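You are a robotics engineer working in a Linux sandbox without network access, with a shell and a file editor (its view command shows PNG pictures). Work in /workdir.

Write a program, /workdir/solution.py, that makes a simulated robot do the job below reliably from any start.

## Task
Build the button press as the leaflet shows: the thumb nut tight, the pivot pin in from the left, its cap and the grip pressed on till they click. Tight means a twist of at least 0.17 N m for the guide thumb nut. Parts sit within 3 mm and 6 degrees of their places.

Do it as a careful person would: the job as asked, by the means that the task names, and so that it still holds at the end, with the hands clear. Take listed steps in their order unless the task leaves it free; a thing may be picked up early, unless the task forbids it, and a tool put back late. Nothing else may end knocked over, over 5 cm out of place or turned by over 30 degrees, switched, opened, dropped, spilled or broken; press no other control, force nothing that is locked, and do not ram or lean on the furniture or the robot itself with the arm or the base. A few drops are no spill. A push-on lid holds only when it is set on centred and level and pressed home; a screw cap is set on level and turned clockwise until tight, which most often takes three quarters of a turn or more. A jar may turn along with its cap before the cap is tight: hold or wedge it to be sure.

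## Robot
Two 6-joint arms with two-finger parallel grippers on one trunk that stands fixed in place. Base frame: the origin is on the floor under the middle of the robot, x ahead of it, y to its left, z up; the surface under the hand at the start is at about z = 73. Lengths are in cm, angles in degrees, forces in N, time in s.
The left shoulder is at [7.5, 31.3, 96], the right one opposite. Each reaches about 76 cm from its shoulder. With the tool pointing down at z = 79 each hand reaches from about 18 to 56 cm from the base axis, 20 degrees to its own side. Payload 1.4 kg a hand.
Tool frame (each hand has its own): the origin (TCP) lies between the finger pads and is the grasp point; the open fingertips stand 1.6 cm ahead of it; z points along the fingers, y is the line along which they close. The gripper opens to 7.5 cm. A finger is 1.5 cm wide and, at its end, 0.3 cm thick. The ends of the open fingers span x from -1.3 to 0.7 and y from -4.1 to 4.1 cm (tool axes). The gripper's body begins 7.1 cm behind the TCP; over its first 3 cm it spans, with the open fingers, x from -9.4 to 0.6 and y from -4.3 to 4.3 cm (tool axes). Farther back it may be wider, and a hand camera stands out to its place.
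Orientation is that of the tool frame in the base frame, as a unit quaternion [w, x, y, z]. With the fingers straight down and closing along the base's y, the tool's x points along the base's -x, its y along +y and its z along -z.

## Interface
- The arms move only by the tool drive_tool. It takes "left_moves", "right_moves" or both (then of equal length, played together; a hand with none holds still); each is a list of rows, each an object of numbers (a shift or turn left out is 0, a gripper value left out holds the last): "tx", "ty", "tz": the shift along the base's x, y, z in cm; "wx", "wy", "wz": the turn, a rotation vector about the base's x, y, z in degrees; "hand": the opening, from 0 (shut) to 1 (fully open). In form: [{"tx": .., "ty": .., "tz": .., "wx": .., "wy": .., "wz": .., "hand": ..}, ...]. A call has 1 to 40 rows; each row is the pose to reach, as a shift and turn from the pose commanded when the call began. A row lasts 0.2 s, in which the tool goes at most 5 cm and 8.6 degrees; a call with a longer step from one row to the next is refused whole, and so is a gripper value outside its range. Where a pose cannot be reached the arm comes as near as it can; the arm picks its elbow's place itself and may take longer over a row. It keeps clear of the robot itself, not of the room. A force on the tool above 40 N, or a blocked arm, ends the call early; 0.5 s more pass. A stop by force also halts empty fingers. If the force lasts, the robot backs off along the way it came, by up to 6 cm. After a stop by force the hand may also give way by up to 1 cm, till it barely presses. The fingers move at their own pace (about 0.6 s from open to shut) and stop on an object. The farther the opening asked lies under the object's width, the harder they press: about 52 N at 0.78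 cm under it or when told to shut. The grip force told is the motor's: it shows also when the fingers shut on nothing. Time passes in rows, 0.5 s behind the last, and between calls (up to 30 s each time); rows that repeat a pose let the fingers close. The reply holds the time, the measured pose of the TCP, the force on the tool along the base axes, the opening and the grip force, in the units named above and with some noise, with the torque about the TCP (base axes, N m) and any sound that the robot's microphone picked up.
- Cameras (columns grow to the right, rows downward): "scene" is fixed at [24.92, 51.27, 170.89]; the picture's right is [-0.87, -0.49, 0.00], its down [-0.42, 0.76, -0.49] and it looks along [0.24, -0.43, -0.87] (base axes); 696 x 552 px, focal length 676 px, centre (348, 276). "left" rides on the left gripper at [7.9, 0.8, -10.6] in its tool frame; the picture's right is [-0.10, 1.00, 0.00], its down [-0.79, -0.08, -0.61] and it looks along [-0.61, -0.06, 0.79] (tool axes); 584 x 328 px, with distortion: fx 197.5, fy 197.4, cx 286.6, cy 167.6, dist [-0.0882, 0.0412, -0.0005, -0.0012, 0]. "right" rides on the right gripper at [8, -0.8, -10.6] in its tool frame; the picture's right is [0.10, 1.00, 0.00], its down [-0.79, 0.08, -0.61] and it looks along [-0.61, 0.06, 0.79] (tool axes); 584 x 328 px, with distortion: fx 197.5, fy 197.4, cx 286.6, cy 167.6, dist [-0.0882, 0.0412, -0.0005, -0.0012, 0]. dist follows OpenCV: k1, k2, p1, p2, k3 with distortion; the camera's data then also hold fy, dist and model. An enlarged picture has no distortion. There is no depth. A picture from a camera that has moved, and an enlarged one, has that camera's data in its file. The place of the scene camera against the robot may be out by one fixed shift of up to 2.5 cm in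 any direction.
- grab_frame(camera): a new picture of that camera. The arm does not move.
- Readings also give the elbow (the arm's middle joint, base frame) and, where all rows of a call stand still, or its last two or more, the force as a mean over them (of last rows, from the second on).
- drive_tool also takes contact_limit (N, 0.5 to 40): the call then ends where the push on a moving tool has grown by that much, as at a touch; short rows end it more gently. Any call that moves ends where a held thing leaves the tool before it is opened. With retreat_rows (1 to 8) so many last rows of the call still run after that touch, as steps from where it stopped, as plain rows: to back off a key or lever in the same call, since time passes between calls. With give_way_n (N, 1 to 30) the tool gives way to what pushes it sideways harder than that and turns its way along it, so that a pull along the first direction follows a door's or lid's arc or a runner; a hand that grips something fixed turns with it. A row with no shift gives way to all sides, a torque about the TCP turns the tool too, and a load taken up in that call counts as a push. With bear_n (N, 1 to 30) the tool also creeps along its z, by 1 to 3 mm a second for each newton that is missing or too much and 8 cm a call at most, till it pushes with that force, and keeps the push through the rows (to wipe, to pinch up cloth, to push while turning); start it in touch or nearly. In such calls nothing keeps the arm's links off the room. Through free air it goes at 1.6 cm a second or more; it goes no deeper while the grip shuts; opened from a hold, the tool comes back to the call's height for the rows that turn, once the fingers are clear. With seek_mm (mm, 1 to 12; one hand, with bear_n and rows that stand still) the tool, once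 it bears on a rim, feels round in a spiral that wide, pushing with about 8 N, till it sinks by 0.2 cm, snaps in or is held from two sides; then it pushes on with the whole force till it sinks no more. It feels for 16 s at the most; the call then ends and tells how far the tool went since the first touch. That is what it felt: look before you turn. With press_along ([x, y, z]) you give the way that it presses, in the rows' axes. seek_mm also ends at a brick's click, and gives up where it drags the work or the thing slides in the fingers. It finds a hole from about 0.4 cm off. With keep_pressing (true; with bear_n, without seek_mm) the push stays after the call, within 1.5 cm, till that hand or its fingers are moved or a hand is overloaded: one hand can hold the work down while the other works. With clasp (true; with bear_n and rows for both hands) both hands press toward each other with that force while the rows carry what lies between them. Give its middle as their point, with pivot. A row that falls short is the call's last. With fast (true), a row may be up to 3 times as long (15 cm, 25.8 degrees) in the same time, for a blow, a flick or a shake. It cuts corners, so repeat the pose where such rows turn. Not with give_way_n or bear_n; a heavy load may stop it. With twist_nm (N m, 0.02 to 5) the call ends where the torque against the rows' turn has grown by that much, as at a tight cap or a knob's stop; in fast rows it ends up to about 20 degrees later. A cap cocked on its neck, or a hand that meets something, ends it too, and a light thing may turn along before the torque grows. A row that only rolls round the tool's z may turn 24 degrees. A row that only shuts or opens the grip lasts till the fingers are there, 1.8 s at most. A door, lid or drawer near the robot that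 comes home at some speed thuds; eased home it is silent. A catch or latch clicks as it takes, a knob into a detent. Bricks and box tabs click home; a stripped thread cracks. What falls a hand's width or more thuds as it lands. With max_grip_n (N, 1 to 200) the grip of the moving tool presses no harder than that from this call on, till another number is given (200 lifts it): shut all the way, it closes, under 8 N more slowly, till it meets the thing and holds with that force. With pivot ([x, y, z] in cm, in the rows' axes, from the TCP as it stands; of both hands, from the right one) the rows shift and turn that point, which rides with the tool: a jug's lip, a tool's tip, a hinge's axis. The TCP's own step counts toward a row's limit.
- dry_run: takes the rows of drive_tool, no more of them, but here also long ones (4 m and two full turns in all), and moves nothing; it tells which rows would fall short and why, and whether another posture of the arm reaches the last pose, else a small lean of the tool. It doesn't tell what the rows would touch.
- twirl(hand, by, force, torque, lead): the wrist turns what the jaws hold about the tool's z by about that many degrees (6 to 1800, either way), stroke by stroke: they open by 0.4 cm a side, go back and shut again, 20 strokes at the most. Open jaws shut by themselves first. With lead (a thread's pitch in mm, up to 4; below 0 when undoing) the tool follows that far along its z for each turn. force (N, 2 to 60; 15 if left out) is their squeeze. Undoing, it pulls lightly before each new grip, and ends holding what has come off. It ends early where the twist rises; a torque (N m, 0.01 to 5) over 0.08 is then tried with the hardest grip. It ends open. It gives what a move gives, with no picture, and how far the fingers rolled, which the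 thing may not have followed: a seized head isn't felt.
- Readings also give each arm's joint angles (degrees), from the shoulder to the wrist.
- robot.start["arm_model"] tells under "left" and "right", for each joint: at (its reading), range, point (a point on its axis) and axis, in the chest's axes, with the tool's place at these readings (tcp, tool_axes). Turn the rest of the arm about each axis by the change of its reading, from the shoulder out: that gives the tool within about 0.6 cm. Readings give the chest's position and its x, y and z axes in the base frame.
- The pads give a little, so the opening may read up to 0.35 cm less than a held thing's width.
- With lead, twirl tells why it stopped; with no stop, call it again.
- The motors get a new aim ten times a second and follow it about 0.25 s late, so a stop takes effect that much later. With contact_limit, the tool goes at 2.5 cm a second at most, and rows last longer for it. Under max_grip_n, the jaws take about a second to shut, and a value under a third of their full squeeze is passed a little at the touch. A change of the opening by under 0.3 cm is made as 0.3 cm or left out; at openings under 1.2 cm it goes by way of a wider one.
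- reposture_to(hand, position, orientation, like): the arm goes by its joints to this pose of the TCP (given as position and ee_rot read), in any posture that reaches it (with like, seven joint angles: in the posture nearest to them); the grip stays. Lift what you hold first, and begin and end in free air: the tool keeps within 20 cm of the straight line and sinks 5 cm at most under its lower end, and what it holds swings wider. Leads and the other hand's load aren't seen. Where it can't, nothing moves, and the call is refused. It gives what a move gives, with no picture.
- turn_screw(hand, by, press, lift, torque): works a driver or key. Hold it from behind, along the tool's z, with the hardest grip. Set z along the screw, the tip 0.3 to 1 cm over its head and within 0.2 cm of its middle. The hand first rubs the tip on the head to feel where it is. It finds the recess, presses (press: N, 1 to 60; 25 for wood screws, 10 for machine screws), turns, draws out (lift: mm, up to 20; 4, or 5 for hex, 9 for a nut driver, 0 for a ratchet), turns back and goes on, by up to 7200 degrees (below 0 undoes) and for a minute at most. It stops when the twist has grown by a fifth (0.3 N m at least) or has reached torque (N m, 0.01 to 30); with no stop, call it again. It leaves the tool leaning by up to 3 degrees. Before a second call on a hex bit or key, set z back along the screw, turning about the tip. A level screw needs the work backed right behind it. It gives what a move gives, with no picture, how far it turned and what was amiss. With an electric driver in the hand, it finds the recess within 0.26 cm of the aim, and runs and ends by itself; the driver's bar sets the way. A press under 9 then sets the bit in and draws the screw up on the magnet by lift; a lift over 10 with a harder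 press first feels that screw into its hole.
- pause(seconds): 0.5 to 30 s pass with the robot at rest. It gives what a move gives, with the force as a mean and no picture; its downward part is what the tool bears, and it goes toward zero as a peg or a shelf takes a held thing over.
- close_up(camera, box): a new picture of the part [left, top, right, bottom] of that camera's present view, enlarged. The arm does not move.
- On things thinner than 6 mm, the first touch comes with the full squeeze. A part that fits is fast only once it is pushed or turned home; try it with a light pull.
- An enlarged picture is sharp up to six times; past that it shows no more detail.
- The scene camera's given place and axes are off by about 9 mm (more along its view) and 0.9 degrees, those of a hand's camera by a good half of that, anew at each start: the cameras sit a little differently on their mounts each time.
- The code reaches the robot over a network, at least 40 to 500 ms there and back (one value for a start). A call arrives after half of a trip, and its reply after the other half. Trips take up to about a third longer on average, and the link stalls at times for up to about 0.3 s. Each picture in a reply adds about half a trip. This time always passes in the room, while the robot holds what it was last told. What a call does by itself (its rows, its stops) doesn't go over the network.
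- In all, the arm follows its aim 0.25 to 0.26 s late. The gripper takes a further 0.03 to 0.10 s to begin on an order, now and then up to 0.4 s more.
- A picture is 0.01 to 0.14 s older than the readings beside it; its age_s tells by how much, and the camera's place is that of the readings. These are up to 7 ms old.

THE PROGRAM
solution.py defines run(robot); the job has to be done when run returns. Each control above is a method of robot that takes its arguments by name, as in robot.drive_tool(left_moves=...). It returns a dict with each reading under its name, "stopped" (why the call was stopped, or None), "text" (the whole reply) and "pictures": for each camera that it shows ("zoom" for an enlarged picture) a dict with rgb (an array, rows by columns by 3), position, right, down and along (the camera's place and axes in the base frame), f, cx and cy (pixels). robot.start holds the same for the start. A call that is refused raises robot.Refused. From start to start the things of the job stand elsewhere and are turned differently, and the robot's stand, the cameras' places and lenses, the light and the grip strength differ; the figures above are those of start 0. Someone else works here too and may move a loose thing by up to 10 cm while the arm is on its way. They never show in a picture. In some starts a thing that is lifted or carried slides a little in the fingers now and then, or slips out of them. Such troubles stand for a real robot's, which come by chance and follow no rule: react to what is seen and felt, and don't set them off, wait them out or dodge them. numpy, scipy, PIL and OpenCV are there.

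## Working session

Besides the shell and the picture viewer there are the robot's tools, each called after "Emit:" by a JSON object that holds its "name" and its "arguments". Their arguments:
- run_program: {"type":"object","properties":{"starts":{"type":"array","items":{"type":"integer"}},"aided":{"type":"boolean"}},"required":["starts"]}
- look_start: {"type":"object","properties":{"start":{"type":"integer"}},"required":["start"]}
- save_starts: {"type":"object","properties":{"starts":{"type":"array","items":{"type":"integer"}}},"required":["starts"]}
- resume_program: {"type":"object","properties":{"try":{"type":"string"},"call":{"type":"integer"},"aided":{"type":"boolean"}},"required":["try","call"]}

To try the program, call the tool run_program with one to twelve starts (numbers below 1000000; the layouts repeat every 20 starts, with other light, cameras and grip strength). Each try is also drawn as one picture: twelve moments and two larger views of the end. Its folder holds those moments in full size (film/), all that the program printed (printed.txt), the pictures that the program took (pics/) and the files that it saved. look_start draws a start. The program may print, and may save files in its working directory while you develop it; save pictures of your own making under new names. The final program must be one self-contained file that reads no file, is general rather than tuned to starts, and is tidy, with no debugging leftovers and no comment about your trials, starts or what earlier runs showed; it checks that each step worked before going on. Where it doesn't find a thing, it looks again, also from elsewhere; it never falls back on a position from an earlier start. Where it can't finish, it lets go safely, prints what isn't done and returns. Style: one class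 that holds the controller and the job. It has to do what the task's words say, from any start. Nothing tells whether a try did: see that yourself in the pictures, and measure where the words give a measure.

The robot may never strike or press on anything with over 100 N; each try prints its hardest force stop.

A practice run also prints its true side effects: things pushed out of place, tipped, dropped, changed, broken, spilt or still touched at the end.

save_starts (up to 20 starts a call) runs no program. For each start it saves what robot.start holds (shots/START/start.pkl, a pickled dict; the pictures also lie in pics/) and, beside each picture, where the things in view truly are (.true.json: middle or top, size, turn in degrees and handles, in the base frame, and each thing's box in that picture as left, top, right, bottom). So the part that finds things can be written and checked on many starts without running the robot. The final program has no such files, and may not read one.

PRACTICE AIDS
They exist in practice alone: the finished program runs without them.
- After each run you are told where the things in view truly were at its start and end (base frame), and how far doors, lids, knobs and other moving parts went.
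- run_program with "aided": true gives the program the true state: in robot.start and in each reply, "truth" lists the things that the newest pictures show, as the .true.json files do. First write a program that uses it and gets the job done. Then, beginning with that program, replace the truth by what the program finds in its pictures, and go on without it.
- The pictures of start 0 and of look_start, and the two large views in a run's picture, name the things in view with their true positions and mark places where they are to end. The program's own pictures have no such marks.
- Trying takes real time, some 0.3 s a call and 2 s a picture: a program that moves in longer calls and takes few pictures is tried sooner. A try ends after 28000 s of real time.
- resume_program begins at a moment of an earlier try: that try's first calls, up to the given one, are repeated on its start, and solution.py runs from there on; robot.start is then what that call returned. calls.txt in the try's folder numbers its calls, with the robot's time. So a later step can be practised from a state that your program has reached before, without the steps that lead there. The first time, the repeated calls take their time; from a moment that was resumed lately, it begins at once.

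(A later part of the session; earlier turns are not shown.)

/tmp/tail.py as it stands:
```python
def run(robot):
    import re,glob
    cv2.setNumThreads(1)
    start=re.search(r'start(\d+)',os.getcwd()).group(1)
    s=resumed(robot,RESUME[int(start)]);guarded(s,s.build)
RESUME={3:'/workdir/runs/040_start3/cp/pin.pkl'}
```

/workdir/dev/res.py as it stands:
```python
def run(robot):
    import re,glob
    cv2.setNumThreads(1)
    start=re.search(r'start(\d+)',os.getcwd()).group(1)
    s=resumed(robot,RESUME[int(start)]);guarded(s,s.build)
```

```bash
cd /workdir; ls; wc -l src/*; ls runs | tail -8; cat build.py; cat res.sh; cat dev/full.py; cat dev/spy.py
```

```text
build.py
dev
pics
res.sh
runs
shots
solution.py
src
start0
   250 src/a_space.py
   307 src/b_vision.py
   260 src/c_things.py
   604 src/d_core.py
   262 src/e_find.py
   439 src/f_parts.py
   148 src/g_haul.py
   294 src/h_job.py
  2564 total
038_start13
038_start5
039_start3
040_start0
040_start12
040_start3
040_start5
041_start3
#!/usr/bin/env python3
"""build.py [tail.py]: src/*.py -> dev/sol.py and solution.py (with the dev tail if given)"""
import sys,glob
code=''.join(open(f).read() for f in sorted(glob.glob('/workdir/src/*.py')))
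open('/workdir/dev/sol.py','w').write(code)
if len(sys.argv)>1: code+='\n\n'+open('/workdir/dev/spy.py').read()+'\n'+open(sys.argv[1]).read()
open('/workdir/solution.py','w').write(code)
#!/bin/bash
# res.sh RUN TAG : build a resume solution
cd /workdir; s=${1##*start}; (cat dev/res.py; echo "RESUME={$s:'/workdir/runs/$1/cp/$2.pkl'}"; [ -n "$3" ] && cat $3) > /tmp/tail.py; python build.py /tmp/tail.py; grep "CHECKPOINT $2 " runs/$1/log.txt
def run(robot):
    cv2.setNumThreads(1);s=Spy(robot);guarded(s,s.build)
import pickle,time,os,sys
np.set_printoptions(precision=2,suppress=True,linewidth=170)
GY=180
NAMES={'die':'lower die','guide':'edge guide','nut':'guide thumb nut','bush':'guide bush','spring':'return spring','ram':'press ram','lever':'press lever','pin':'pivot pin','cap':'pivot cap','grip':'lever grip','block':'die block'}
LOG=open('log.txt','a',buffering=1) if __name__!='offline' else sys.stdout
def log(*a): print(*a,file=LOG)
class Tap:
    def __init__(s,r): s.r=r;s.start=r.start;s.Refused=r.Refused;s.n=0;s.truth={};s.t=0;s.pics=0;s.real=0;s.eat(r.start)
    def eat(s,r):
        for t in r.get('truth',[]) or []: s.truth[t['name']]=t
        s.t=r.get('t',s.t)
    def __getattr__(s,k):
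        if k.startswith('__'): raise AttributeError(k)
        def f(**a):
            s.n+=1;t0=time.time();r=getattr(s.r,k)(**a);s.real+=time.time()-t0;s.eat(r);s.pics+=k in('close_up','grab_frame')
            e=[l[:260] for l in r['text'].split('\n') if l.strip() and not l.startswith(('left_','right_','chest','t:')) and 'joints allow' not in l and 'stops so far' not in l] if k not in('close_up','grab_frame') else []
            if e or r.get('stopped'): log(f'   ! #{s.n} {k}',r.get('stopped'),e)
            return r
        return f
_fit=fit;LAST={}
def fit(shape,T,v,trust,widths=(4,2,1)):
    m=_fit(shape,T,v,trust,widths)
    if 'id' in v:
        d=v['id']['fits'];k=len(shape['edges'])
        if k not in d or m.score>d[k][0]:
            e=outline(shape,m.pose,v);d[k]=(m.score,np.float32(project(v,apply(m.pose,e[:,:3]))),inverse(v['camera'])@m.pose)
    return m
class Spy(PressBuilder):
    def __init__(s,robot):
        s.shots=[];s.t0=time.time();super().__init__(Tap(robot))
    def say(s,*a): log(f'[#{s.robot.n} t={s.robot.t:.0f} real={time.time()-s.t0:.0f} cpu={time.process_time():.0f}]',*a)
    def look(s,name,point=None,radius=0.):
        v=super().look(name,point,radius);n=len(s.shots);os.makedirs('v',exist_ok=True)
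        cv2.imwrite(f'v/{n:03d}.png',v['rgb'][...,::-1])
        v['id']=dict(n=n,call=s.robot.n,name=name,f=v['f'],centre=v['centre'],camera=v['camera'],fits={},by=sys._getframe(1).f_code.co_name,gap=dict(s.gap),read=dict(s.read),mounts=s.mounts,frame=None if s.frame_anchor is None else s.frame(),truth=dict(s.robot.truth),held={h:(n,inverse(s.camera(h))@s.load(h)) for h,(n,_) in s.held.items()},seated=dict(s.seated))
        s.shots.append(v['id']);return v
    def see_frame(s,view,reach=0.):
        a=inverse(view['camera'])@s.frame();ok=super().see_frame(view,reach);d=between(a@shift(0,2,15),inverse(view['camera'])@s.frame()@shift(0,2,15))
        log(f"   v{view['id']['n']} {view['name']} frame {'ok' if ok else 'FAILED'} {max([f[0] for f in view['id']['fits'].values()],default=0):.2f}",d);return ok
    def dump(s): pickle.dump(s.shots,open('shots.pkl','wb'))
    def checkpoint(s,tag):
        d={k:v for k,v in s.__dict__.items() if k not in('robot','shots','t0')};d['_truth']=s.robot.truth;d['_n']=s.robot.n
        os.makedirs('cp',exist_ok=True);pickle.dump({k:(v if k!='fixtures' else [tuple(b) for b in v]) for k,v in d.items()},open(f'cp/{tag}.pkl','wb'));s.say('CHECKPOINT',tag,'call',s.robot.n)
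    def restore(s,path):
        d=pickle.load(open(path,'rb'));s.robot.truth=d.pop('_truth');s.robot.n=d.pop('_n');s.__dict__.update(d);s.last_seen=s.last_seen if isinstance(s.last_seen,dict) else {};s.fixtures=[Box(*b) for b in s.fixtures];s.troubles=0
        n=6*len(BLOCKS)-len(s.state);s.state=np.pad(s.state,(0,n));s.spread=np.pad(s.spread,(0,n))
    def true_frame(s):
        t=s.robot.truth['press frame'];return pose(turn(2,t['yaw']),[*t['centre'][:2],73])@shift(-FRAME_MIDDLE)
    def true_parts(s):
        for k,n in NAMES.items():
            t=s.robot.truth.get(n)
            if not t or k in s.seated or k in [n for n,_ in s.held.values()]: continue
            c=np.array(t['centre']);R=turn(2,t['yaw'])
            if k=='block': s.loose[k]=pose(turn(2,t['yaw']+(90 if t['size'][0]<t['size'][1] else 0)),[c[0],c[1],73])
            elif k=='guide': s.loose[k]=pose(R,[c[0],c[1],73])@shift(.35,0,0)
            elif k=='lever': s.loose[k]=pose(turn(2,t['yaw']),[c[0],c[1],73])@shift(0,7.6,0)
            elif k=='grip': s.loose[k]=shift(c[0],c[1],73)@pose(turn(2,t['yaw']+GY))@RESTS['grip'][0]
            else: s.loose[k]=shift(c-[0,0,PARTS[k].height/2])
def resumed(robot,path):
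    st=robot.start;d=pickle.load(open(path,'rb'));st['pictures']=d['lens'];s=Spy(robot);s.restore(path);return s
def best(view): return max([f[0] for f in view['id']['fits'].values()],default=0)
def _wrap(name,fn):
    base=getattr(PressBuilder,name,None)
    if base: setattr(Spy,name,lambda s,*a,**k: fn(s,lambda:base(s,*a,**k),*a,**k))
def _loose(s,f,name,a,view,*r):
    T=f();log(f"   v{view['id']['n']} {name} loose {best(view):.2f}",None if T is None else T[:3,3]-a[:3,3]);return T
def _dumping(tag):
    def g(s,f,*a,**k):
        try: return f()
        except Trouble as e:
            if __name__!='offline': s.args=[[tuple(b) for b in x] if isinstance(x,list) and x and isinstance(x[0],Box) else x for x in a];s.checkpoint(f'fail_{tag}_{s.robot.n}')
            raise
    return g
_wrap('travel',_dumping('travel'))
def _held(s,f,hand,camera=None):
    a=s.load(hand);ok=f();b=s.load(hand);v=s.shots[-1];R=s.frame()[:3,:3].T
    log(f"   v{v['n']} {v['name']} held {ok} {best(dict(id=v)):.2f}",R@(b[:3,3]-a[:3,3]),R@rotvec(b[:3,:3]@a[:3,:3].T));return ok
def _focus(s,f,camera,*a):
    ok=f();v=s.shots[-1];log(f"   v{v['n']} {camera} focus {s.focus} {ok} {best(dict(id=v)):.2f}",s.state[BLOCKS['focus']]);return ok
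_wrap('see_focus',_focus)
def _settle(s,f,hand,T,*a,**k):
    n=s.robot.n;e=f();(s.robot.n-n>2) and log(f'   settle in {s.robot.n-n}');return e
def _stroke(s,f,hand,seat,keys):
    b=s.off_seat(hand,seat);e=f();log(f'   #{s.robot.n} {sys._getframe(2).f_code.co_name}',b[:3],'->',e,'lag',*s.lag[hand][:,:4].round(1));return e
def _plan(s,f,name,*a):
    h,g,p=_dumping('plan')(s,f,name,*a);s.say('plan',name,h,round(angle(g[:3,2],-Z)),None if p is None else p[:2,3]);return h,g,p
def _take(s,f,hand,name,grasp):
    ok=f();s.say('take',hand,name,ok,'gap',s.gap[hand],s.joints(hand).round());return ok
for n,fn in dict(see_loose=_loose,see_held=_held,settle=_settle,stroke=_stroke,plan=_plan,take=_take).items(): _wrap(n,fn)
def rel(s,name):
    t=s.robot.truth[NAMES[name]];return apply(inverse(s.true_frame()),t['centre']),t.get('tilt'),t['yaw']
def tf(s):
    t=s.robot.truth.get('press frame');return t and (t['centre'][:2],t['yaw'],t.get('tilt'))
def _step(s,f):
    name=s.to_do()[0];s.say('STEP',name)
    try: f()
    except Trouble as e: s.say('TROUBLE',name,e);raise
    s.say('DONE',name,s.robot.truth and rel(s,name));s.checkpoint(name)
def _haul(s,f,way):
    s.say('haul from',stance_of(s.frame()),tf(s),'to',way[-1],len(way));f();s.say('hauled',stance_of(s.frame()),tf(s))
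def _hg(s,f,way):
    h,g,c=f();s.say('  grasp',h,g[:3,3],'tilt',angle(g[:3,2],-Z).round(),'spin',heading(g[:3,1]).round(),c,'to',way[c-1],'effort',s.haul_loads(h,frame_at(way[:c],73.),g)[1].max().round(2));return h,g,c
def _survey(s,f):
    n=len(s.shots);m=s.missing();f();e={}
    if s.robot.truth:
        L=s.loose;s.loose={};s.true_parts();T,s.loose=s.loose,L
        e={k:round(float(d),1) for k in L if k in T and (d:=np.linalg.norm(apply(L[k],middle_of(k))-apply(T[k],middle_of(k))))>1.5}
    s.say('survey',len(s.shots)-n,'pics; sought',m,'errors',e,'frame',stance_of(s.frame()),tf(s))
def _mark(tag):
    def g(s,f,*a,**k): r=f();s.checkpoint(tag);return r
    return g
def _tell(tag):
    def g(s,f,*a,**k):
        try: r=f()
        except Trouble as e: s.say(tag,'TROUBLE',e);raise
        s.say(tag,[x for x in a if isinstance(x,(str,Exception))],r if not isinstance(r,tuple) else r[0]);return r
    return g
for n,fn in dict(do_step=_step,haul=_haul,haul_grasp=_hg,survey=_survey,get_ready=_mark('ready'),bring_home=_mark('home'),
  **{k:_tell(k) for k in 'see_seated tighten_nut snap_cap snap_grip press recover forget find_frame inspect_loose set_down enter lower retake leave'.split()}).items(): _wrap(n,fn)
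_push=PressBuilder.push
def push(s,hand,T,*a,**k):
    ok=_push(s,hand,T,*a,**k)
    if sys._getframe(1).f_code.co_name=='drag': log('   drag',ok,'off',between(T if T.ndim==2 else T[-1],s.tool(hand)).round(1),'lead',s.lead(hand).round(1),'F',a[1][-1].round(),a[2][-1].round(1),'gap',s.gap[hand])
    return ok
Spy.push=push
_drive=PressBuilder.drive
def drive(s,aims,gaps=None,**o):
    ok=_drive(s,aims,gaps,**o);by=sys._getframe(1).f_code.co_name
    if by=='press': log('   press',ok,*[f"{k[0]} at {apply(inverse(s.frame()),s.tool(k)[:3,3])} q {s.joints(k).round()} maxlead {np.abs(joints_for(k,aims[k])[0]-s.read[k]).max(0).round(1)}" for k in SIDE])
    return ok
Spy.drive=drive
def guarded(s,f):
    import traceback
    try: f()
    except Exception: log(traceback.format_exc());print('CRASH',traceback.format_exc()[-300:])
    finally: s.say('END');s.dump()
PATIENCE=7
_recover=Spy.recover
def recover(s,t):
    s.troubles=getattr(s,'troubles',0)+1
    if s.troubles>PATIENCE: raise RuntimeError('too many troubles')
    return _recover(s,t)
Spy.recover=recover
```

```bash
cd /workdir; cat src/a_space.py src/c_things.py
```

```text
"""Builds the button press of the leaflet with two arms. Lengths in cm, angles in degrees, forces in N."""
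from collections import namedtuple
from itertools import product

import cv2
import numpy as np
from scipy.ndimage import grey_opening, minimum_filter1d
from scipy.spatial import ConvexHull
from scipy.spatial.transform import Rotation

# ---------------------------------------------------------------- poses

X, Y, Z = np.eye(3)


def unit(v):
    v = np.asarray(v, float)
    return v / np.maximum(np.linalg.norm(v, axis=-1, keepdims=True), 1e-12)


def turn(axis, degrees):
    """Rotation matrices about the axis of that number."""
    a = np.radians(np.asarray(degrees, float))
    i, j = (axis + 1) % 3, (axis + 2) % 3
    R = np.zeros(a.shape + (3, 3))
    R[..., axis, axis] = 1
    R[..., i, i] = R[..., j, j] = np.cos(a)
    R[..., j, i] = np.sin(a)
    R[..., i, j] = -np.sin(a)
    return R


def pose(R=np.eye(3), p=(0, 0, 0)):
    R, p = np.asarray(R, float), np.asarray(p, float)
    T = np.zeros(np.broadcast_shapes(R.shape[:-2], p.shape[:-1]) + (4, 4))
    T[..., :3, :3], T[..., :3, 3], T[..., 3, 3] = R, p, 1
    return T


def shift(*p):
    return pose(p=p[0] if len(p) == 1 else p)


def inverse(T):
    R = np.swapaxes(T[..., :3, :3], -1, -2)
    return pose(R, -(R @ T[..., :3, 3:])[..., 0])


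def apply(T, points):
    """Points carried by a pose; many poses give one set of points each."""
    points = np.asarray(points, float)
    return points @ np.swapaxes(T[..., :3, :3], -1, -2) + (T[..., :3, 3] if points.ndim == 1 else T[..., None, :3, 3])


def rotvec(R):
    return Rotation.from_matrix(R).as_rotvec(degrees=True)


def rotation(v):
    return Rotation.from_rotvec(v, degrees=True).as_matrix()


def nudge(T, d):
    """The pose moved by a shift and a turn in its own axes."""
    return T @ pose(rotation(d[..., 3:]), d[..., :3])


def between(A, B):
    """The nudge that takes A to B."""
    D = inverse(A) @ B
    return np.concatenate([D[..., :3, 3], rotvec(D[..., :3, :3])], -1)


def blend(A, B, count):
    """Poses on the straight way from A to B, without A."""
    return nudge(A, np.arange(1, count + 1)[:, None] / count * between(A, B))


def along(z, at=(0, 0, 0)):
    """A pose whose z axis is the given one."""
    z = unit(z)
    x = unit(np.cross(Y if abs(z[1]) < .9 else -Z, z))
    return pose(np.array([x, np.cross(z, x), z]).T, at)


def heading(v):
    return np.degrees(np.arctan2(v[..., 1], v[..., 0]))


def angle(a, b):
    return np.degrees(np.arccos(np.clip((unit(a) * unit(b)).sum(-1), -1, 1)))


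def nearest(points, others):
    """Each point's distance to the nearest of the others."""
    return np.linalg.norm(points[:, None] - np.array(others), axis=2).min(1)


def wrap(degrees):
    return (degrees + 180) % 360 - 180


# ---------------------------------------------------------------- the arms

SIDE = {'left': 1, 'right': -1}
OTHER = {'left': 'right', 'right': 'left'}
LOWEST = np.array([-147., -87, 3, -87, -87, -117])
HIGHEST = np.array([147., 117, 174, 87, 87, 117])
STIFFNESS = np.array([80., 80, 80, 10, 10, 10])
UPPER_ARM, FOREARM, ELBOW_BEND, WRIST_LINK = 26.4, 25.224, 13.761, 7.4
WRIST_TO_TOOL = np.array([4.4, 0, 16.63])
FINGERS_DOWN = np.diag([-1., 1, -1])
FULL_GAP = 7.5
SWEEP = np.array([1, 1, 1, .6, .5, .3])  # how far each joint swings the hand


def arm_base(hand):
    return np.array([6, 30 * SIDE[hand], 96.])


def chain(hand, q):
    """Tool pose, shoulder, elbow, end of the forearm and wrist for joint angles."""
    a = np.radians(q)
    out = np.stack([np.cos(a[..., 0]), np.sin(a[..., 0]), 0 * a[..., 0]], -1)

    def link(pitch):
        return np.sin(pitch)[..., None] * out + np.cos(pitch)[..., None] * Z

    pitch = a[..., 1:4].sum(-1)
    shoulder = arm_base(hand) + 2 * out
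    elbow = shoulder + UPPER_ARM * link(a[..., 1])
    cuff = elbow + FOREARM * link(a[..., 1] + a[..., 2] - np.radians(ELBOW_BEND))
    wrist = cuff + WRIST_LINK * link(pitch)
    R = turn(2, q[..., 0]) @ turn(1, np.degrees(pitch) - 180) @ turn(0, q[..., 4]) @ turn(2, q[..., 5]) @ FINGERS_DOWN
    return pose(R, wrist + R @ WRIST_TO_TOOL), shoulder, elbow, cuff, wrist


def forward(hand, q):
    return chain(hand, np.asarray(q, float))[0]


def joints_for(hand, T):
    """Joint angles for tool poses, and the degrees left to the nearest limit (below 0: out of reach)."""
    R = T[..., :3, :3]
    wrist = T[..., :3, 3] - R @ WRIST_TO_TOOL - arm_base(hand)
    swing = heading(wrist)
    M = turn(2, -swing) @ R @ FINGERS_DOWN
    pitch = np.arctan2(M[..., 0, 2], M[..., 2, 2])
    out = np.hypot(wrist[..., 0], wrist[..., 1]) - 2 + WRIST_LINK * np.sin(pitch)
    up = wrist[..., 2] + WRIST_LINK * np.cos(pitch)
    cos = (out ** 2 + up ** 2 - UPPER_ARM ** 2 - FOREARM ** 2) / (2 * UPPER_ARM * FOREARM)
    bend = np.arccos(np.clip(cos, -1, 1))
    lift = np.degrees(np.arctan2(out, up) - np.arctan2(FOREARM * np.sin(bend), UPPER_ARM + FOREARM * np.cos(bend)))
    elbow = np.degrees(bend) + ELBOW_BEND
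    q = np.stack([swing, lift, elbow, np.degrees(pitch) + 180 - lift - elbow,
                  -np.degrees(np.arcsin(np.clip(M[..., 1, 2], -1, 1))),
                  np.degrees(np.arctan2(M[..., 1, 0], M[..., 1, 1]))], -1)
    spare = np.minimum(q - LOWEST, HIGHEST - q).min(-1)
    return q, np.minimum(spare, np.where(cos > 1, -10 - 100 * (cos - 1), (np.degrees(bend) - 18) / 2))


def jacobian(hand, q, point):
    """Motion of a point of the tool (cm, then degrees) for one degree of each joint."""
    T, shoulder, elbow, cuff, wrist = chain(hand, q)
    R = turn(2, q[0])
    axes = np.array([Z, R[:, 1], R[:, 1], R[:, 1], R @ turn(1, q[1:4].sum() - 180)[:, 0], -T[:3, 2]])
    arms = apply(T, point) - np.array([arm_base(hand), shoulder, elbow, cuff, wrist, wrist])
    return np.r_[np.radians(np.cross(axes, arms)).T, axes.T]


def give(hand, q, point, force, torque=(0, 0, 0)):
    """Degrees by which the joints' aims must lead so that a point of the tool pushes with that force."""
    J = jacobian(hand, q, point)
    return np.degrees((np.degrees(J[:3]).T @ force / 100 + J[3:].T @ torque) / STIFFNESS)


def tool_axes(yaw, tilt, roll=0):
    """Fingers down, tilted forward toward the heading yaw, and rolled about themselves."""
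    return turn(2, yaw) @ turn(1, -np.asarray(tilt, float)) @ turn(2, roll) @ FINGERS_DOWN


FINGER = np.array([  # z, lowest x, thickness
    (1.6, -.6, .35), (1.1, -1.05, .42), (.5, -1.6, .52), (-.4, -2.45, .68), (-1.4, -3.4, .85),
    (-2.6, -4.65, 1.45), (-3.9, -6, 2.1), (-5.2, -7.35, 2.7), (-6.5, -8.7, 3.3)])
FINGER_EDGE = .65


def hand_balls(hand, gap):
    """Balls that cover a hand: middle in tool axes, radius, and the spare room that counts as ample."""
    rows = [(x, side * (gap / 2 + y), z, .05 + .06 * (1.6 - z), .1 + .15 * (1.6 - z))
            for z, low, thick in FINGER for x in np.linspace(low, FINGER_EDGE, 2 + int(-low / 1.6))
            for y in (0, thick) for side in (-1, 1)]
    rows += [(x, y, z, .5, 1.2) for x in np.linspace(-9.4, .6, 5) for y in np.linspace(-4.3, 4.3, 5) for z in (-7.1, -10.1)]
    rows += [(-4.4, 0, z, 4, 1.5) for z in (-12, -15, -18)]
    rows += [(x, .09 * x * SIDE[hand], -12.4, 1, 1) for x in np.linspace(0, 7, 6)]
    return np.array(rows + [(8.7, .8 * SIDE[hand], -11.7, 2.1, 1)])


def arm_balls(hand, q):
    """Middles of the balls that cover the arm's links; each has the radius LINK_RADIUS."""
    _, shoulder, elbow, cuff, wrist = chain(hand, q)
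    outward = turn(2, q[..., 0]) @ turn(1, q[..., 1:4].sum(-1) - 180)[..., :1]
    return np.stack([elbow + (cuff - elbow) * f for f in np.linspace(0, 1, 6)]
                    + [(shoulder + elbow) / 2, wrist, wrist + 4.5 * outward[..., 0]], -2)


LINK_RADIUS = 4.8

# ---------------------------------------------------------------- obstacles

Box = namedtuple('Box', 'pose half round')


def box_of(x, y, z, rounding=0.):
    low, high = np.array([x, y, z], float).T
    return Box(shift((low + high) / 2), (high - low) / 2, rounding)


def post(radius, z, x=0., y=0.):
    return box_of((x - radius, x + radius), (y - radius, y + radius), z, radius)


def bar(a, b, radius):
    return Box(along(b - a, (a + b) / 2), np.array([radius, radius, np.linalg.norm(b - a) / 2 + radius]), radius)


TRUNK = [box_of((-30, 16), (-44, 44), (50, 90.5)), post(6, (90, 170), -5), box_of((-20, 12), (-14, 14), (135, 170))]


def boxes_at(T, boxes):
    return [b._replace(pose=T @ b.pose) for b in boxes]


def distance(points, boxes, far=9.):
    """Signed distance of points to the nearest box, up to far."""
    flat = points.reshape(-1, 3).astype(np.float32)
    best = np.full(len(flat), far, np.float32)
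    columns = np.ascontiguousarray(flat.T)
    for b in boxes:
        middle, reach = b.pose[:3, 3], np.abs(b.pose[:3, :3]) @ b.half + far
        near = np.flatnonzero((np.abs(columns - np.float32(middle)[:, None]) < reach[:, None]).all(0))
        if len(near):
            local = np.float32(b.pose[:3, :3].T) @ (columns[:, near] - np.float32(middle)[:, None])
            x, y, z = np.abs(local) - np.float32(b.half - [b.round, b.round, 0])[:, None]
            side = np.hypot(np.maximum(x, 0), np.maximum(y, 0)) + np.minimum(np.maximum(x, y), 0) - np.float32(b.round)
            d = np.hypot(np.maximum(side, 0), np.maximum(z, 0)) + np.minimum(np.maximum(side, z), 0)
            best[near] = np.minimum(best[near], d)
    return best.reshape(points.shape[:-1])


# ---------------------------------------------------------------- the press and its parts
# Frame axes: origin on the table under the ram, x to the right and y to the back of the press.

TABLE, TABLE_FRONT = 73., 30.
WORK_AREA = np.array([(x, y, TABLE) for x in range(32, 75, 2) for y in range(-60, 43, 2)])
WOOD = (-9, 12.5), (-6, 14.5), (.38, 3.5)
PLATE = (-4.5, 10), (-3.5, 13), (3.5, 5.7)
ARM = (-1.95, 1.95), (-2.1, 7.37), (14.5, 17.5)
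CHEEK = (.89, 1.95), (3.62, 7.37), (17.5, 24.2)
STOP = (-.89, .89), (4.35, 7.37), (17.5, 21.73)
COLUMN = (-1.95, 1.95), (7.25, 12.5), (5.7, 17.5)
PIVOT = np.array([0, 5.5, 22.87])
STUD = np.array([6.64, 0, 7.85])
DOWEL = np.array([8.83, 0, 6.68])
FRAME_MIDDLE = np.array([1.75, 4.25, 0])


def frame_shape():
    (_, side), (nose, _), (under, top) = ARM
    (slot, _), (front, back), (_, crown) = CHEEK
    deck, (near, far) = PLATE[2][1], COLUMN[1]
    shapes = [brick(*PLATE), block(*np.array(WOOD) + [.06, -.06]), block(*ARM), block(*STOP),
              wire([(-side, front, top), (-side, nose, top), (side, nose, top), (side, front, top)]),
              wire([(-side, near - .5, under), (-side, nose, under), (side, nose, under), (side, near - .5, under)]),
              wire(loop(*STOP[:2], STOP[2][1])), ring(1.04, (0, 0, top)), ring(.64, (0, 0, deck)),
              hull([(x, y, z) for x in (.1 - side, side - .1) for y, z in
                    [(near + .1, deck), (far - .1, deck), (far - .5, 13.5), (9.8, top - .7), (near + .1, top)]])]
    shapes += [lathe([(r, deck), (r, at[2])], (at[0], 0, 0)) for r, at in ((.27, STUD), (.3, DOWEL))]
    for s in (-1, 1):
        x = sorted((s * slot, s * side))
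        shapes += [block(x, *CHEEK[1:]), wire(loop(x, CHEEK[1], crown)),
                   wire([(s * side, nose, under), (s * side, nose, top)]),
                   wire([(x[0], front, crown), (x[0], front, top), (x[1], front, top), (x[1], front, crown)]),
                   wire([(s * side, back, top), (s * side, back, crown)]),
                   wire([(s * slot, back, STOP[2][1]), (s * slot, back, crown)]),
                   ring(.44, PIVOT + s * side * X, X), ring(.44, PIVOT + s * slot * X, X),
                   rod((s * (side - .5), near + .5, deck + .5), (s * (side - .5), near + .5, 12), .5)]
    x, y, z = np.array(WOOD) + [.3, -.3]
    for level in z:
        corners = loop(x, y, level)
        shapes += [rod(a, b, .3) for a, b in zip(corners, corners[1:])]
    return join(*shapes)


FRAME_SHAPE = frame_shape()
FRAME_BOXES = [box_of(*WOOD), box_of(*PLATE), box_of(*ARM), box_of(*COLUMN), box_of(ARM[0], *CHEEK[1:]),
               post(.3, (5.7, STUD[2]), STUD[0]), post(.3, (5.7, DOWEL[2]), DOWEL[0])]

# A part's origin is its leading end: it goes to its seat along its own -z, the last depth cm inside something.
# width is what the fingers close on, and the fingertips stay above hold (in the part's z).
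Part = namedtuple('Part', 'shape boxes height width hold seat depth spins')


def turned_part(profile, rings, posts, width, hold, seat, depth, smooth=False):
    shape = join(lathe(profile, smooth=smooth), *[ring(r, (0, 0, z)) for r, z in rings])
    return Part(shape, [post(r, z) for r, *z in posts], profile[-1][1], width, (0, 0, hold), seat, depth, None)


PARTS = {
    'die': turned_part([(.6, 0), (.6, 1.1), (1.2, 1.1), (1.2, 2.47), (1.05, 2.7)], [(.85, 2.71)],
                       [(.6, 0, 1.1), (1.2, 1.1, 2.7)], 2.4, 1.35, shift(0, 0, 4.6), 1.1),
    'guide': Part(join(brick((-3.8, 3.1), (-2.2, 2.2), (0, .54), .15), brick((-3.8, -3.09), (-2.2, 2.2), (.54, 2.16), .15),
                       ring(.38, (0, 0, .54)), ring(.38, (2.2, 0, .54))),
                  [box_of((-3.8, 3.1), (-2.2, 2.2), (0, .54)), box_of((-3.8, -3.09), (-2.2, 2.2), (0, 2.16))],
                  2.16, 4.4, (-3.35, 0, .3), shift(STUD[0], 0, 5.7), 2.15, (0, 180)),
    'nut': turned_part([(.64, 0), (.64, .75), (1.265, .75), (1.265, 1.8), (1.17, 1.9)], [(.43, 1.91), (.33, -.01)],
                       [(.64, 0, .75), (1.265, .75, 1.9)], 2.53, .65, shift(STUD[0], 0, 6.24), 1.61),
    'bush': turned_part([(.9, 0), (.99, .1), (.99, 2.88), (1.4, 2.88), (1.4, 3.51), (1.325, 3.6)], [(.85, 3.61), (.75, -.01)],
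                        [(1, 0, 2.88), (1.4, 2.88, 3.6)], 2.8, 2.2, shift(0, 0, 14.62), 2.88),
    'spring': Part(coil(.97, .26, [0, .55, 6.45, 7], [.11, .13, 2.27, 2.29]), [post(1.1, (0, 2.4))],
                   2.4, 2.2, (0, 0, .6), shift(0, 0, 18.22), 0., None),
    'ram': turned_part([(.54, 0), (.695, .2), (.695, 9), (1.3, 9), (1.3, 9.88), (1.2, 10)], [],
                       [(.7, 0, 9), (1.3, 9, 10)], 2.6, 8.5, shift(0, 0, 11.62), 9.),
    'lever': Part(join(brick((-.8, .8), (-7.76, 1.8), (0, 2), .2), ring(.46, (.8, 0, 1), X), ring(.46, (-.8, 0, 1), X),
                       lathe([(.49, 7.76), (.49, 16.83), (.36, 17)], (0, 0, 1), -Y)),
                  [box_of((-.8, .8), (-7.76, 1.8), (0, 2)), box_of((-.5, .5), (-17, -7.76), (.5, 1.5))],
                  2., 1.6, (0, -5.2, .45), shift(0, PIVOT[1], 21.8), 2.4, (90, -90)),
    'pin': turned_part([(.32, 0), (.4, .1), (.4, 5), (1.01, 5), (1.01, 6.29), (.9, 6.4)], [],
                       [(.4, 0, 5), (1.01, 5, 6.4)], 2.02, 5.15, along(-X, PIVOT + 3.05 * X), 5.),
    'cap': turned_part([(1.01, 0), (1.01, 1), (1, 1.45), (.8, 1.7)], [(.85, 1.71), (.42, -.01)], [(1.01, 0, 1.7)],
                       2.02, .3, along(X, PIVOT + 1.95 * X), 1.1, True),
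    'grip': turned_part([(1.09, 0), (1.09, 4.03), (1.5, 4.86), (1.65, 5.54), (1.39, 6.61), (.58, 7.2)], [(.52, -.01)],
                        [(1.09, 0, 4.2), (1.6, 4.2, 7.2)], 2.18, 1.9, along(-Y, PIVOT - 13 * Y), 4., True)}

KNOB = PARTS['grip']._replace(width=3.3, hold=(0, 0, 4.4))  # the grip, held by its ball
PINCH = np.array([0, 0, .8])
MOST_LEAD = 9.6  # degrees; with a joint's aim farther ahead, the arm counts as blocked
FINGERTIP = np.array([0, 0, 1.6])
FIRM_TWIST = .3  # N m

# A stance is the x and y of the frame's middle and its heading; at home both hands reach every seat.
HOME, HOME_SPREAD = np.array([47., -9, -85]), np.array([3.5, 6, 8])
STANCE_CM = np.array([1, 1, .2])
BASE_RIM = wire(loop(*WOOD[:2], 2), 2.5)['edges'][:, :3]
FEET = np.array(loop((-7.5, 11), (-4.5, 13), 0)[:4])
FRAME_WEIGHT, FRICTION, PAYLOAD = 25., .9, 14.
FOOT_LOADS = np.array([(FRAME_WEIGHT, *loads) for loads in product((0, 1.5, 3, 5.5, 8), repeat=4)
                       if 0 <= FRAME_WEIGHT - sum(loads) <= PAYLOAD])
GRASP_BEARS = np.array([1.6, .45, 1.6])  # N m about the tool's axes
HAUL_GRASPS = np.array([pose(tool_axes(spin, tilt), at) for tilt in range(-20, 81, 10)
                        for at, spins in (((0, 5.5, 21), (0, 90, 180, -90)), ((0, .2, 15.8), (90, -90))) for spin in spins])
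BASE_HOLDS = np.array([pose(tool_axes(spin, tilt, roll), (x, y, WOOD[2][1])) @ shift(-FINGERTIP) for spin in range(0, 181, 30)
                       for x, y in ((-7, -4.5), (-2, -4.8), (6, -4.8), (11, -4.8)) for tilt in (0, 15, 30) for roll in (-45, 0, 45)])

TILT = dict(die=-30, guide=-25, nut=0, pin=20, cap=20)  # liked between the tool's z and the part's -z
LIFT = dict(die=2., pin=3.3)  # out of the die block
RELEASE = dict(bush=.9, nut=1.6)  # height over the seat at which the fingers open
SQUEEZE = dict(spring=10)
ENTRY = dict(die=(.2, 10), guide=(.1, -6), nut=(.1, -8), bush=(.3, 10), pin=(.12, 10),
             cap=(.12, -10))  # cm short of the middle and degrees of lean with which a part first touches
ENTERED = dict(nut=.3, cap=.3)
DRIFT = {**dict.fromkeys(PARTS, (.12, .12, .5, 1.5, 1.5, .01)), 'guide': (.12, .12, .5, 1.5, 1.5, 2),
         'spring': (.4, .4, .1, .3, .3, .01), 'lever': (.08, .15, .3, 1.5, 1, 2.5),
         'grip': (.3, .1, .5, 1.5, 2, .01)}  # by how much a part that was left at its seat may be off, in its own axes
SEATED_BELOW, SEATED_WITHIN = dict(nut=.9, grip=1.), dict(spring=.55, grip=1.)  # where more than 3 mm off will do for a time
REST_TURNS = dict(guide=range(0, 360, 45), lever=range(-60, 61, 30), grip=range(-60, 61, 30))
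DETOUR = 2.  # cost of setting a part down on the way

BLOCK_SIZE = (-8.5, 8.5), (-3, 3), (0, 3.2)
BLOCK_HOLES = np.array([(x, 0, 4.5) for x in (0, -5.5, 5.5)])
PARTS['block'] = Part(brick(*BLOCK_SIZE), [box_of(*BLOCK_SIZE)], 3.2, 6., (0, 0, 0), None, 0., (0,))
STEPS = 'die', 'guide', 'nut', 'bush', 'spring', 'ram', 'lever', 'pin', 'cap', 'grip'
LIKELY, SURE = .42, .62  # scores of a match
TALLEST = 10.  # of the loose things
BUSY = .006  # clutter that bare table does not reach
IN_BLOCK = dict(die=2.08, pin=.8)  # height at which they stand in the die block
TINT = dict(block='yellow', bush='yellow', nut='yellow', lever='red', cap='black', grip='black')  # all others are grey


def frame_at(stances, level):
    at = np.concatenate([stances[..., :2], 0 * stances[..., 2:] + level], -1)
    return pose(turn(2, stances[..., 2]), at) @ shift(-FRAME_MIDDLE)


def stance_of(T):
    return np.r_[apply(T, FRAME_MIDDLE)[:2], heading(T[:3, 0])]


def stance_gap(start, end):
    gap = end - start
    return np.concatenate([gap[..., :2], wrap(gap[..., 2:])], -1)


def finger_shape(gap):
    """The fingers and their rail as solids, in tool axes."""
    tip, knee, root = FINGER[[0, 4, -1]]
    return join(*[hull([(x, side * (gap / 2 + y), z) for z, low, thick in ends for x in (low, FINGER_EDGE) for y in (0, thick)])
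                  for side in (-1, 1) for ends in ((tip, knee), (knee, root))], block((-9.4, .6), (-4.3, 4.3), (-10, -7)))


def finger_edges(gap):
    """The fingers' outline as their own camera sees it."""
    lines = [([(.65, .308, 1.4), (.65, .761, -1.114), (.65, 2.082, -4.25)], .15), ([(.65, .06, 1.6), (.65, .26, 1.6)], .03),
             ([(-.548, 0, 1.4), (-1.829, .011, 0), (-4.49, .192, -3)], .15)]
    return join(*[wire((np.array(line) + gap / 2 * Y) * [1, side, 1], step) for side in (-1, 1) for line, step in lines])


def grasp_poses(part, tilts, spins):
    """Tool poses in a part's axes: tilted from its -z toward the heading spin."""
    lean = np.sin(np.radians(tilts))
    R = tool_axes(spins, tilts)
    far_end = min(part.height - part.hold[2] - .25, 1.7)
    rise = np.where(np.abs(tilts) <= 90, .62 * np.abs(lean), far_end + (.62 - far_end) * np.abs(lean))
    tip = np.array(part.hold) + rise[..., None] * Z + .7 * lean[..., None] * turn(2, spins)[..., 0]
    return pose(R, tip - 1.6 * R[..., 2])


TILTS = np.r_[-180:-100:10., -100:100:5., 100:180:10.]


def grasp_table(part):
    """A part's grasps by kind; grasps of one kind differ only by a turn that leaves the part the same."""
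    spins = part.spins
    grasps = grasp_poses(part, *np.meshgrid(TILTS, np.arange(-180, 180, 10.) if spins is None else spins, indexing='ij'))
    return grasps if spins is None else grasps.reshape(-1, 1, 4, 4)


GRASPS = {name: grasp_table(part) for name, part in PARTS.items()}


def corners_of(boxes):
    signs = np.array([(x, y, z) for x in (-1, 1) for y in (-1, 0, 1) for z in (-1, 1)])
    return np.vstack([apply(box.pose, signs * box.half) for box in boxes])


def middle_of(name):
    corners = corners_of(PARTS[name].boxes)
    return (corners.min(0) + corners.max(0)) / 2


def size_of(name):
    return np.ptp(corners_of(PARTS[name].boxes), axis=0).max()


def core_of(name):
    """Points inside a part; of the lever, inside its painted bar."""
    steps = np.array(np.meshgrid(*[np.linspace(-.6, .6, 4)] * 3)).reshape(3, -1).T
    return np.vstack([apply(box.pose, steps * box.half) for box in PARTS[name].boxes[:1 if name == 'lever' else 2]])


def rests_of(name):
    """The poses in which a part rests with its middle over the origin; it is laid out in the first."""
    part, rests = PARTS[name], []
    weight = np.average([box.pose[:3, 3] for box in part.boxes], 0, [box.half.prod() for box in part.boxes])
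    for axis in (0,) if part.spins is None else (0, 1):
        R = turn(axis, np.arange(360))
        points = corners_of(part.boxes) if name == 'spring' else contour(part.shape, 999 * np.eye(3)[axis])[:, :3]
        height = ((weight - points) @ R[:, 2].T).max(0)
        steady = (height == minimum_filter1d(height, 21, mode='wrap')) & (height < 6.5)
        rests += [shift((R[a] @ (weight - middle_of(name))) * [1, 1, 0] + height[a] * Z) @ pose(R[a]) @ shift(-weight)
                  for a in np.flatnonzero(steady) if (a <= 180 or part.spins) and (a or not axis)]
    if name in ('lever', 'spring'):  # these are the same when turned over
        return [rest for rest in rests if rest[[0, 2], 2].min() > -.5]
    return rests[1:] + rests[:1] if name == 'grip' else rests


RESTS = {name: rests_of(name) for name in PARTS}


def on_table(points, margin=0):
    """Which points lie where the work may be."""
    return (np.abs(points[:, :2] - [53, -12]) < np.add([29, 54], margin)).all(1)


def scale_of(view):
    """About how many pixels a cm of the table takes in a view."""
    return view['f'] * max(-view['camera'][2, 2], .5) / (view['camera'][2, 3] - TABLE)


def is_round(name, T):
    """Whether a part at T looks the same from all sides."""
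    return PARTS[name].spins is None and abs(T[2, 2]) > .9


def swung(T, middle, degrees):
    """The pose turned about the upright through a point of it."""
    centre = apply(T, middle)
    return shift(centre) @ pose(turn(2, degrees)) @ shift(-centre) @ T


def levelled(T, seen):
    """The pose T, slid over the table and turned about the upright to where it was seen."""
    R = turn(2, rotvec(seen[:3, :3] @ T[:3, :3].T)[2]) @ T[:3, :3]
    return pose(R, [*seen[:2, 3], T[2, 3]])


def level_trust(T, cm, degrees):
    """Trust in the pose of a thing that rests on something level."""
    R = np.kron(np.eye(2), T[:3, :3])
    return R.T @ trust_of(cm, cm, .12, .3, .3, degrees) @ R


class Trouble(Exception):
    """A step did not work."""


class Lost(Trouble):
    """A thing is not where it was."""
```

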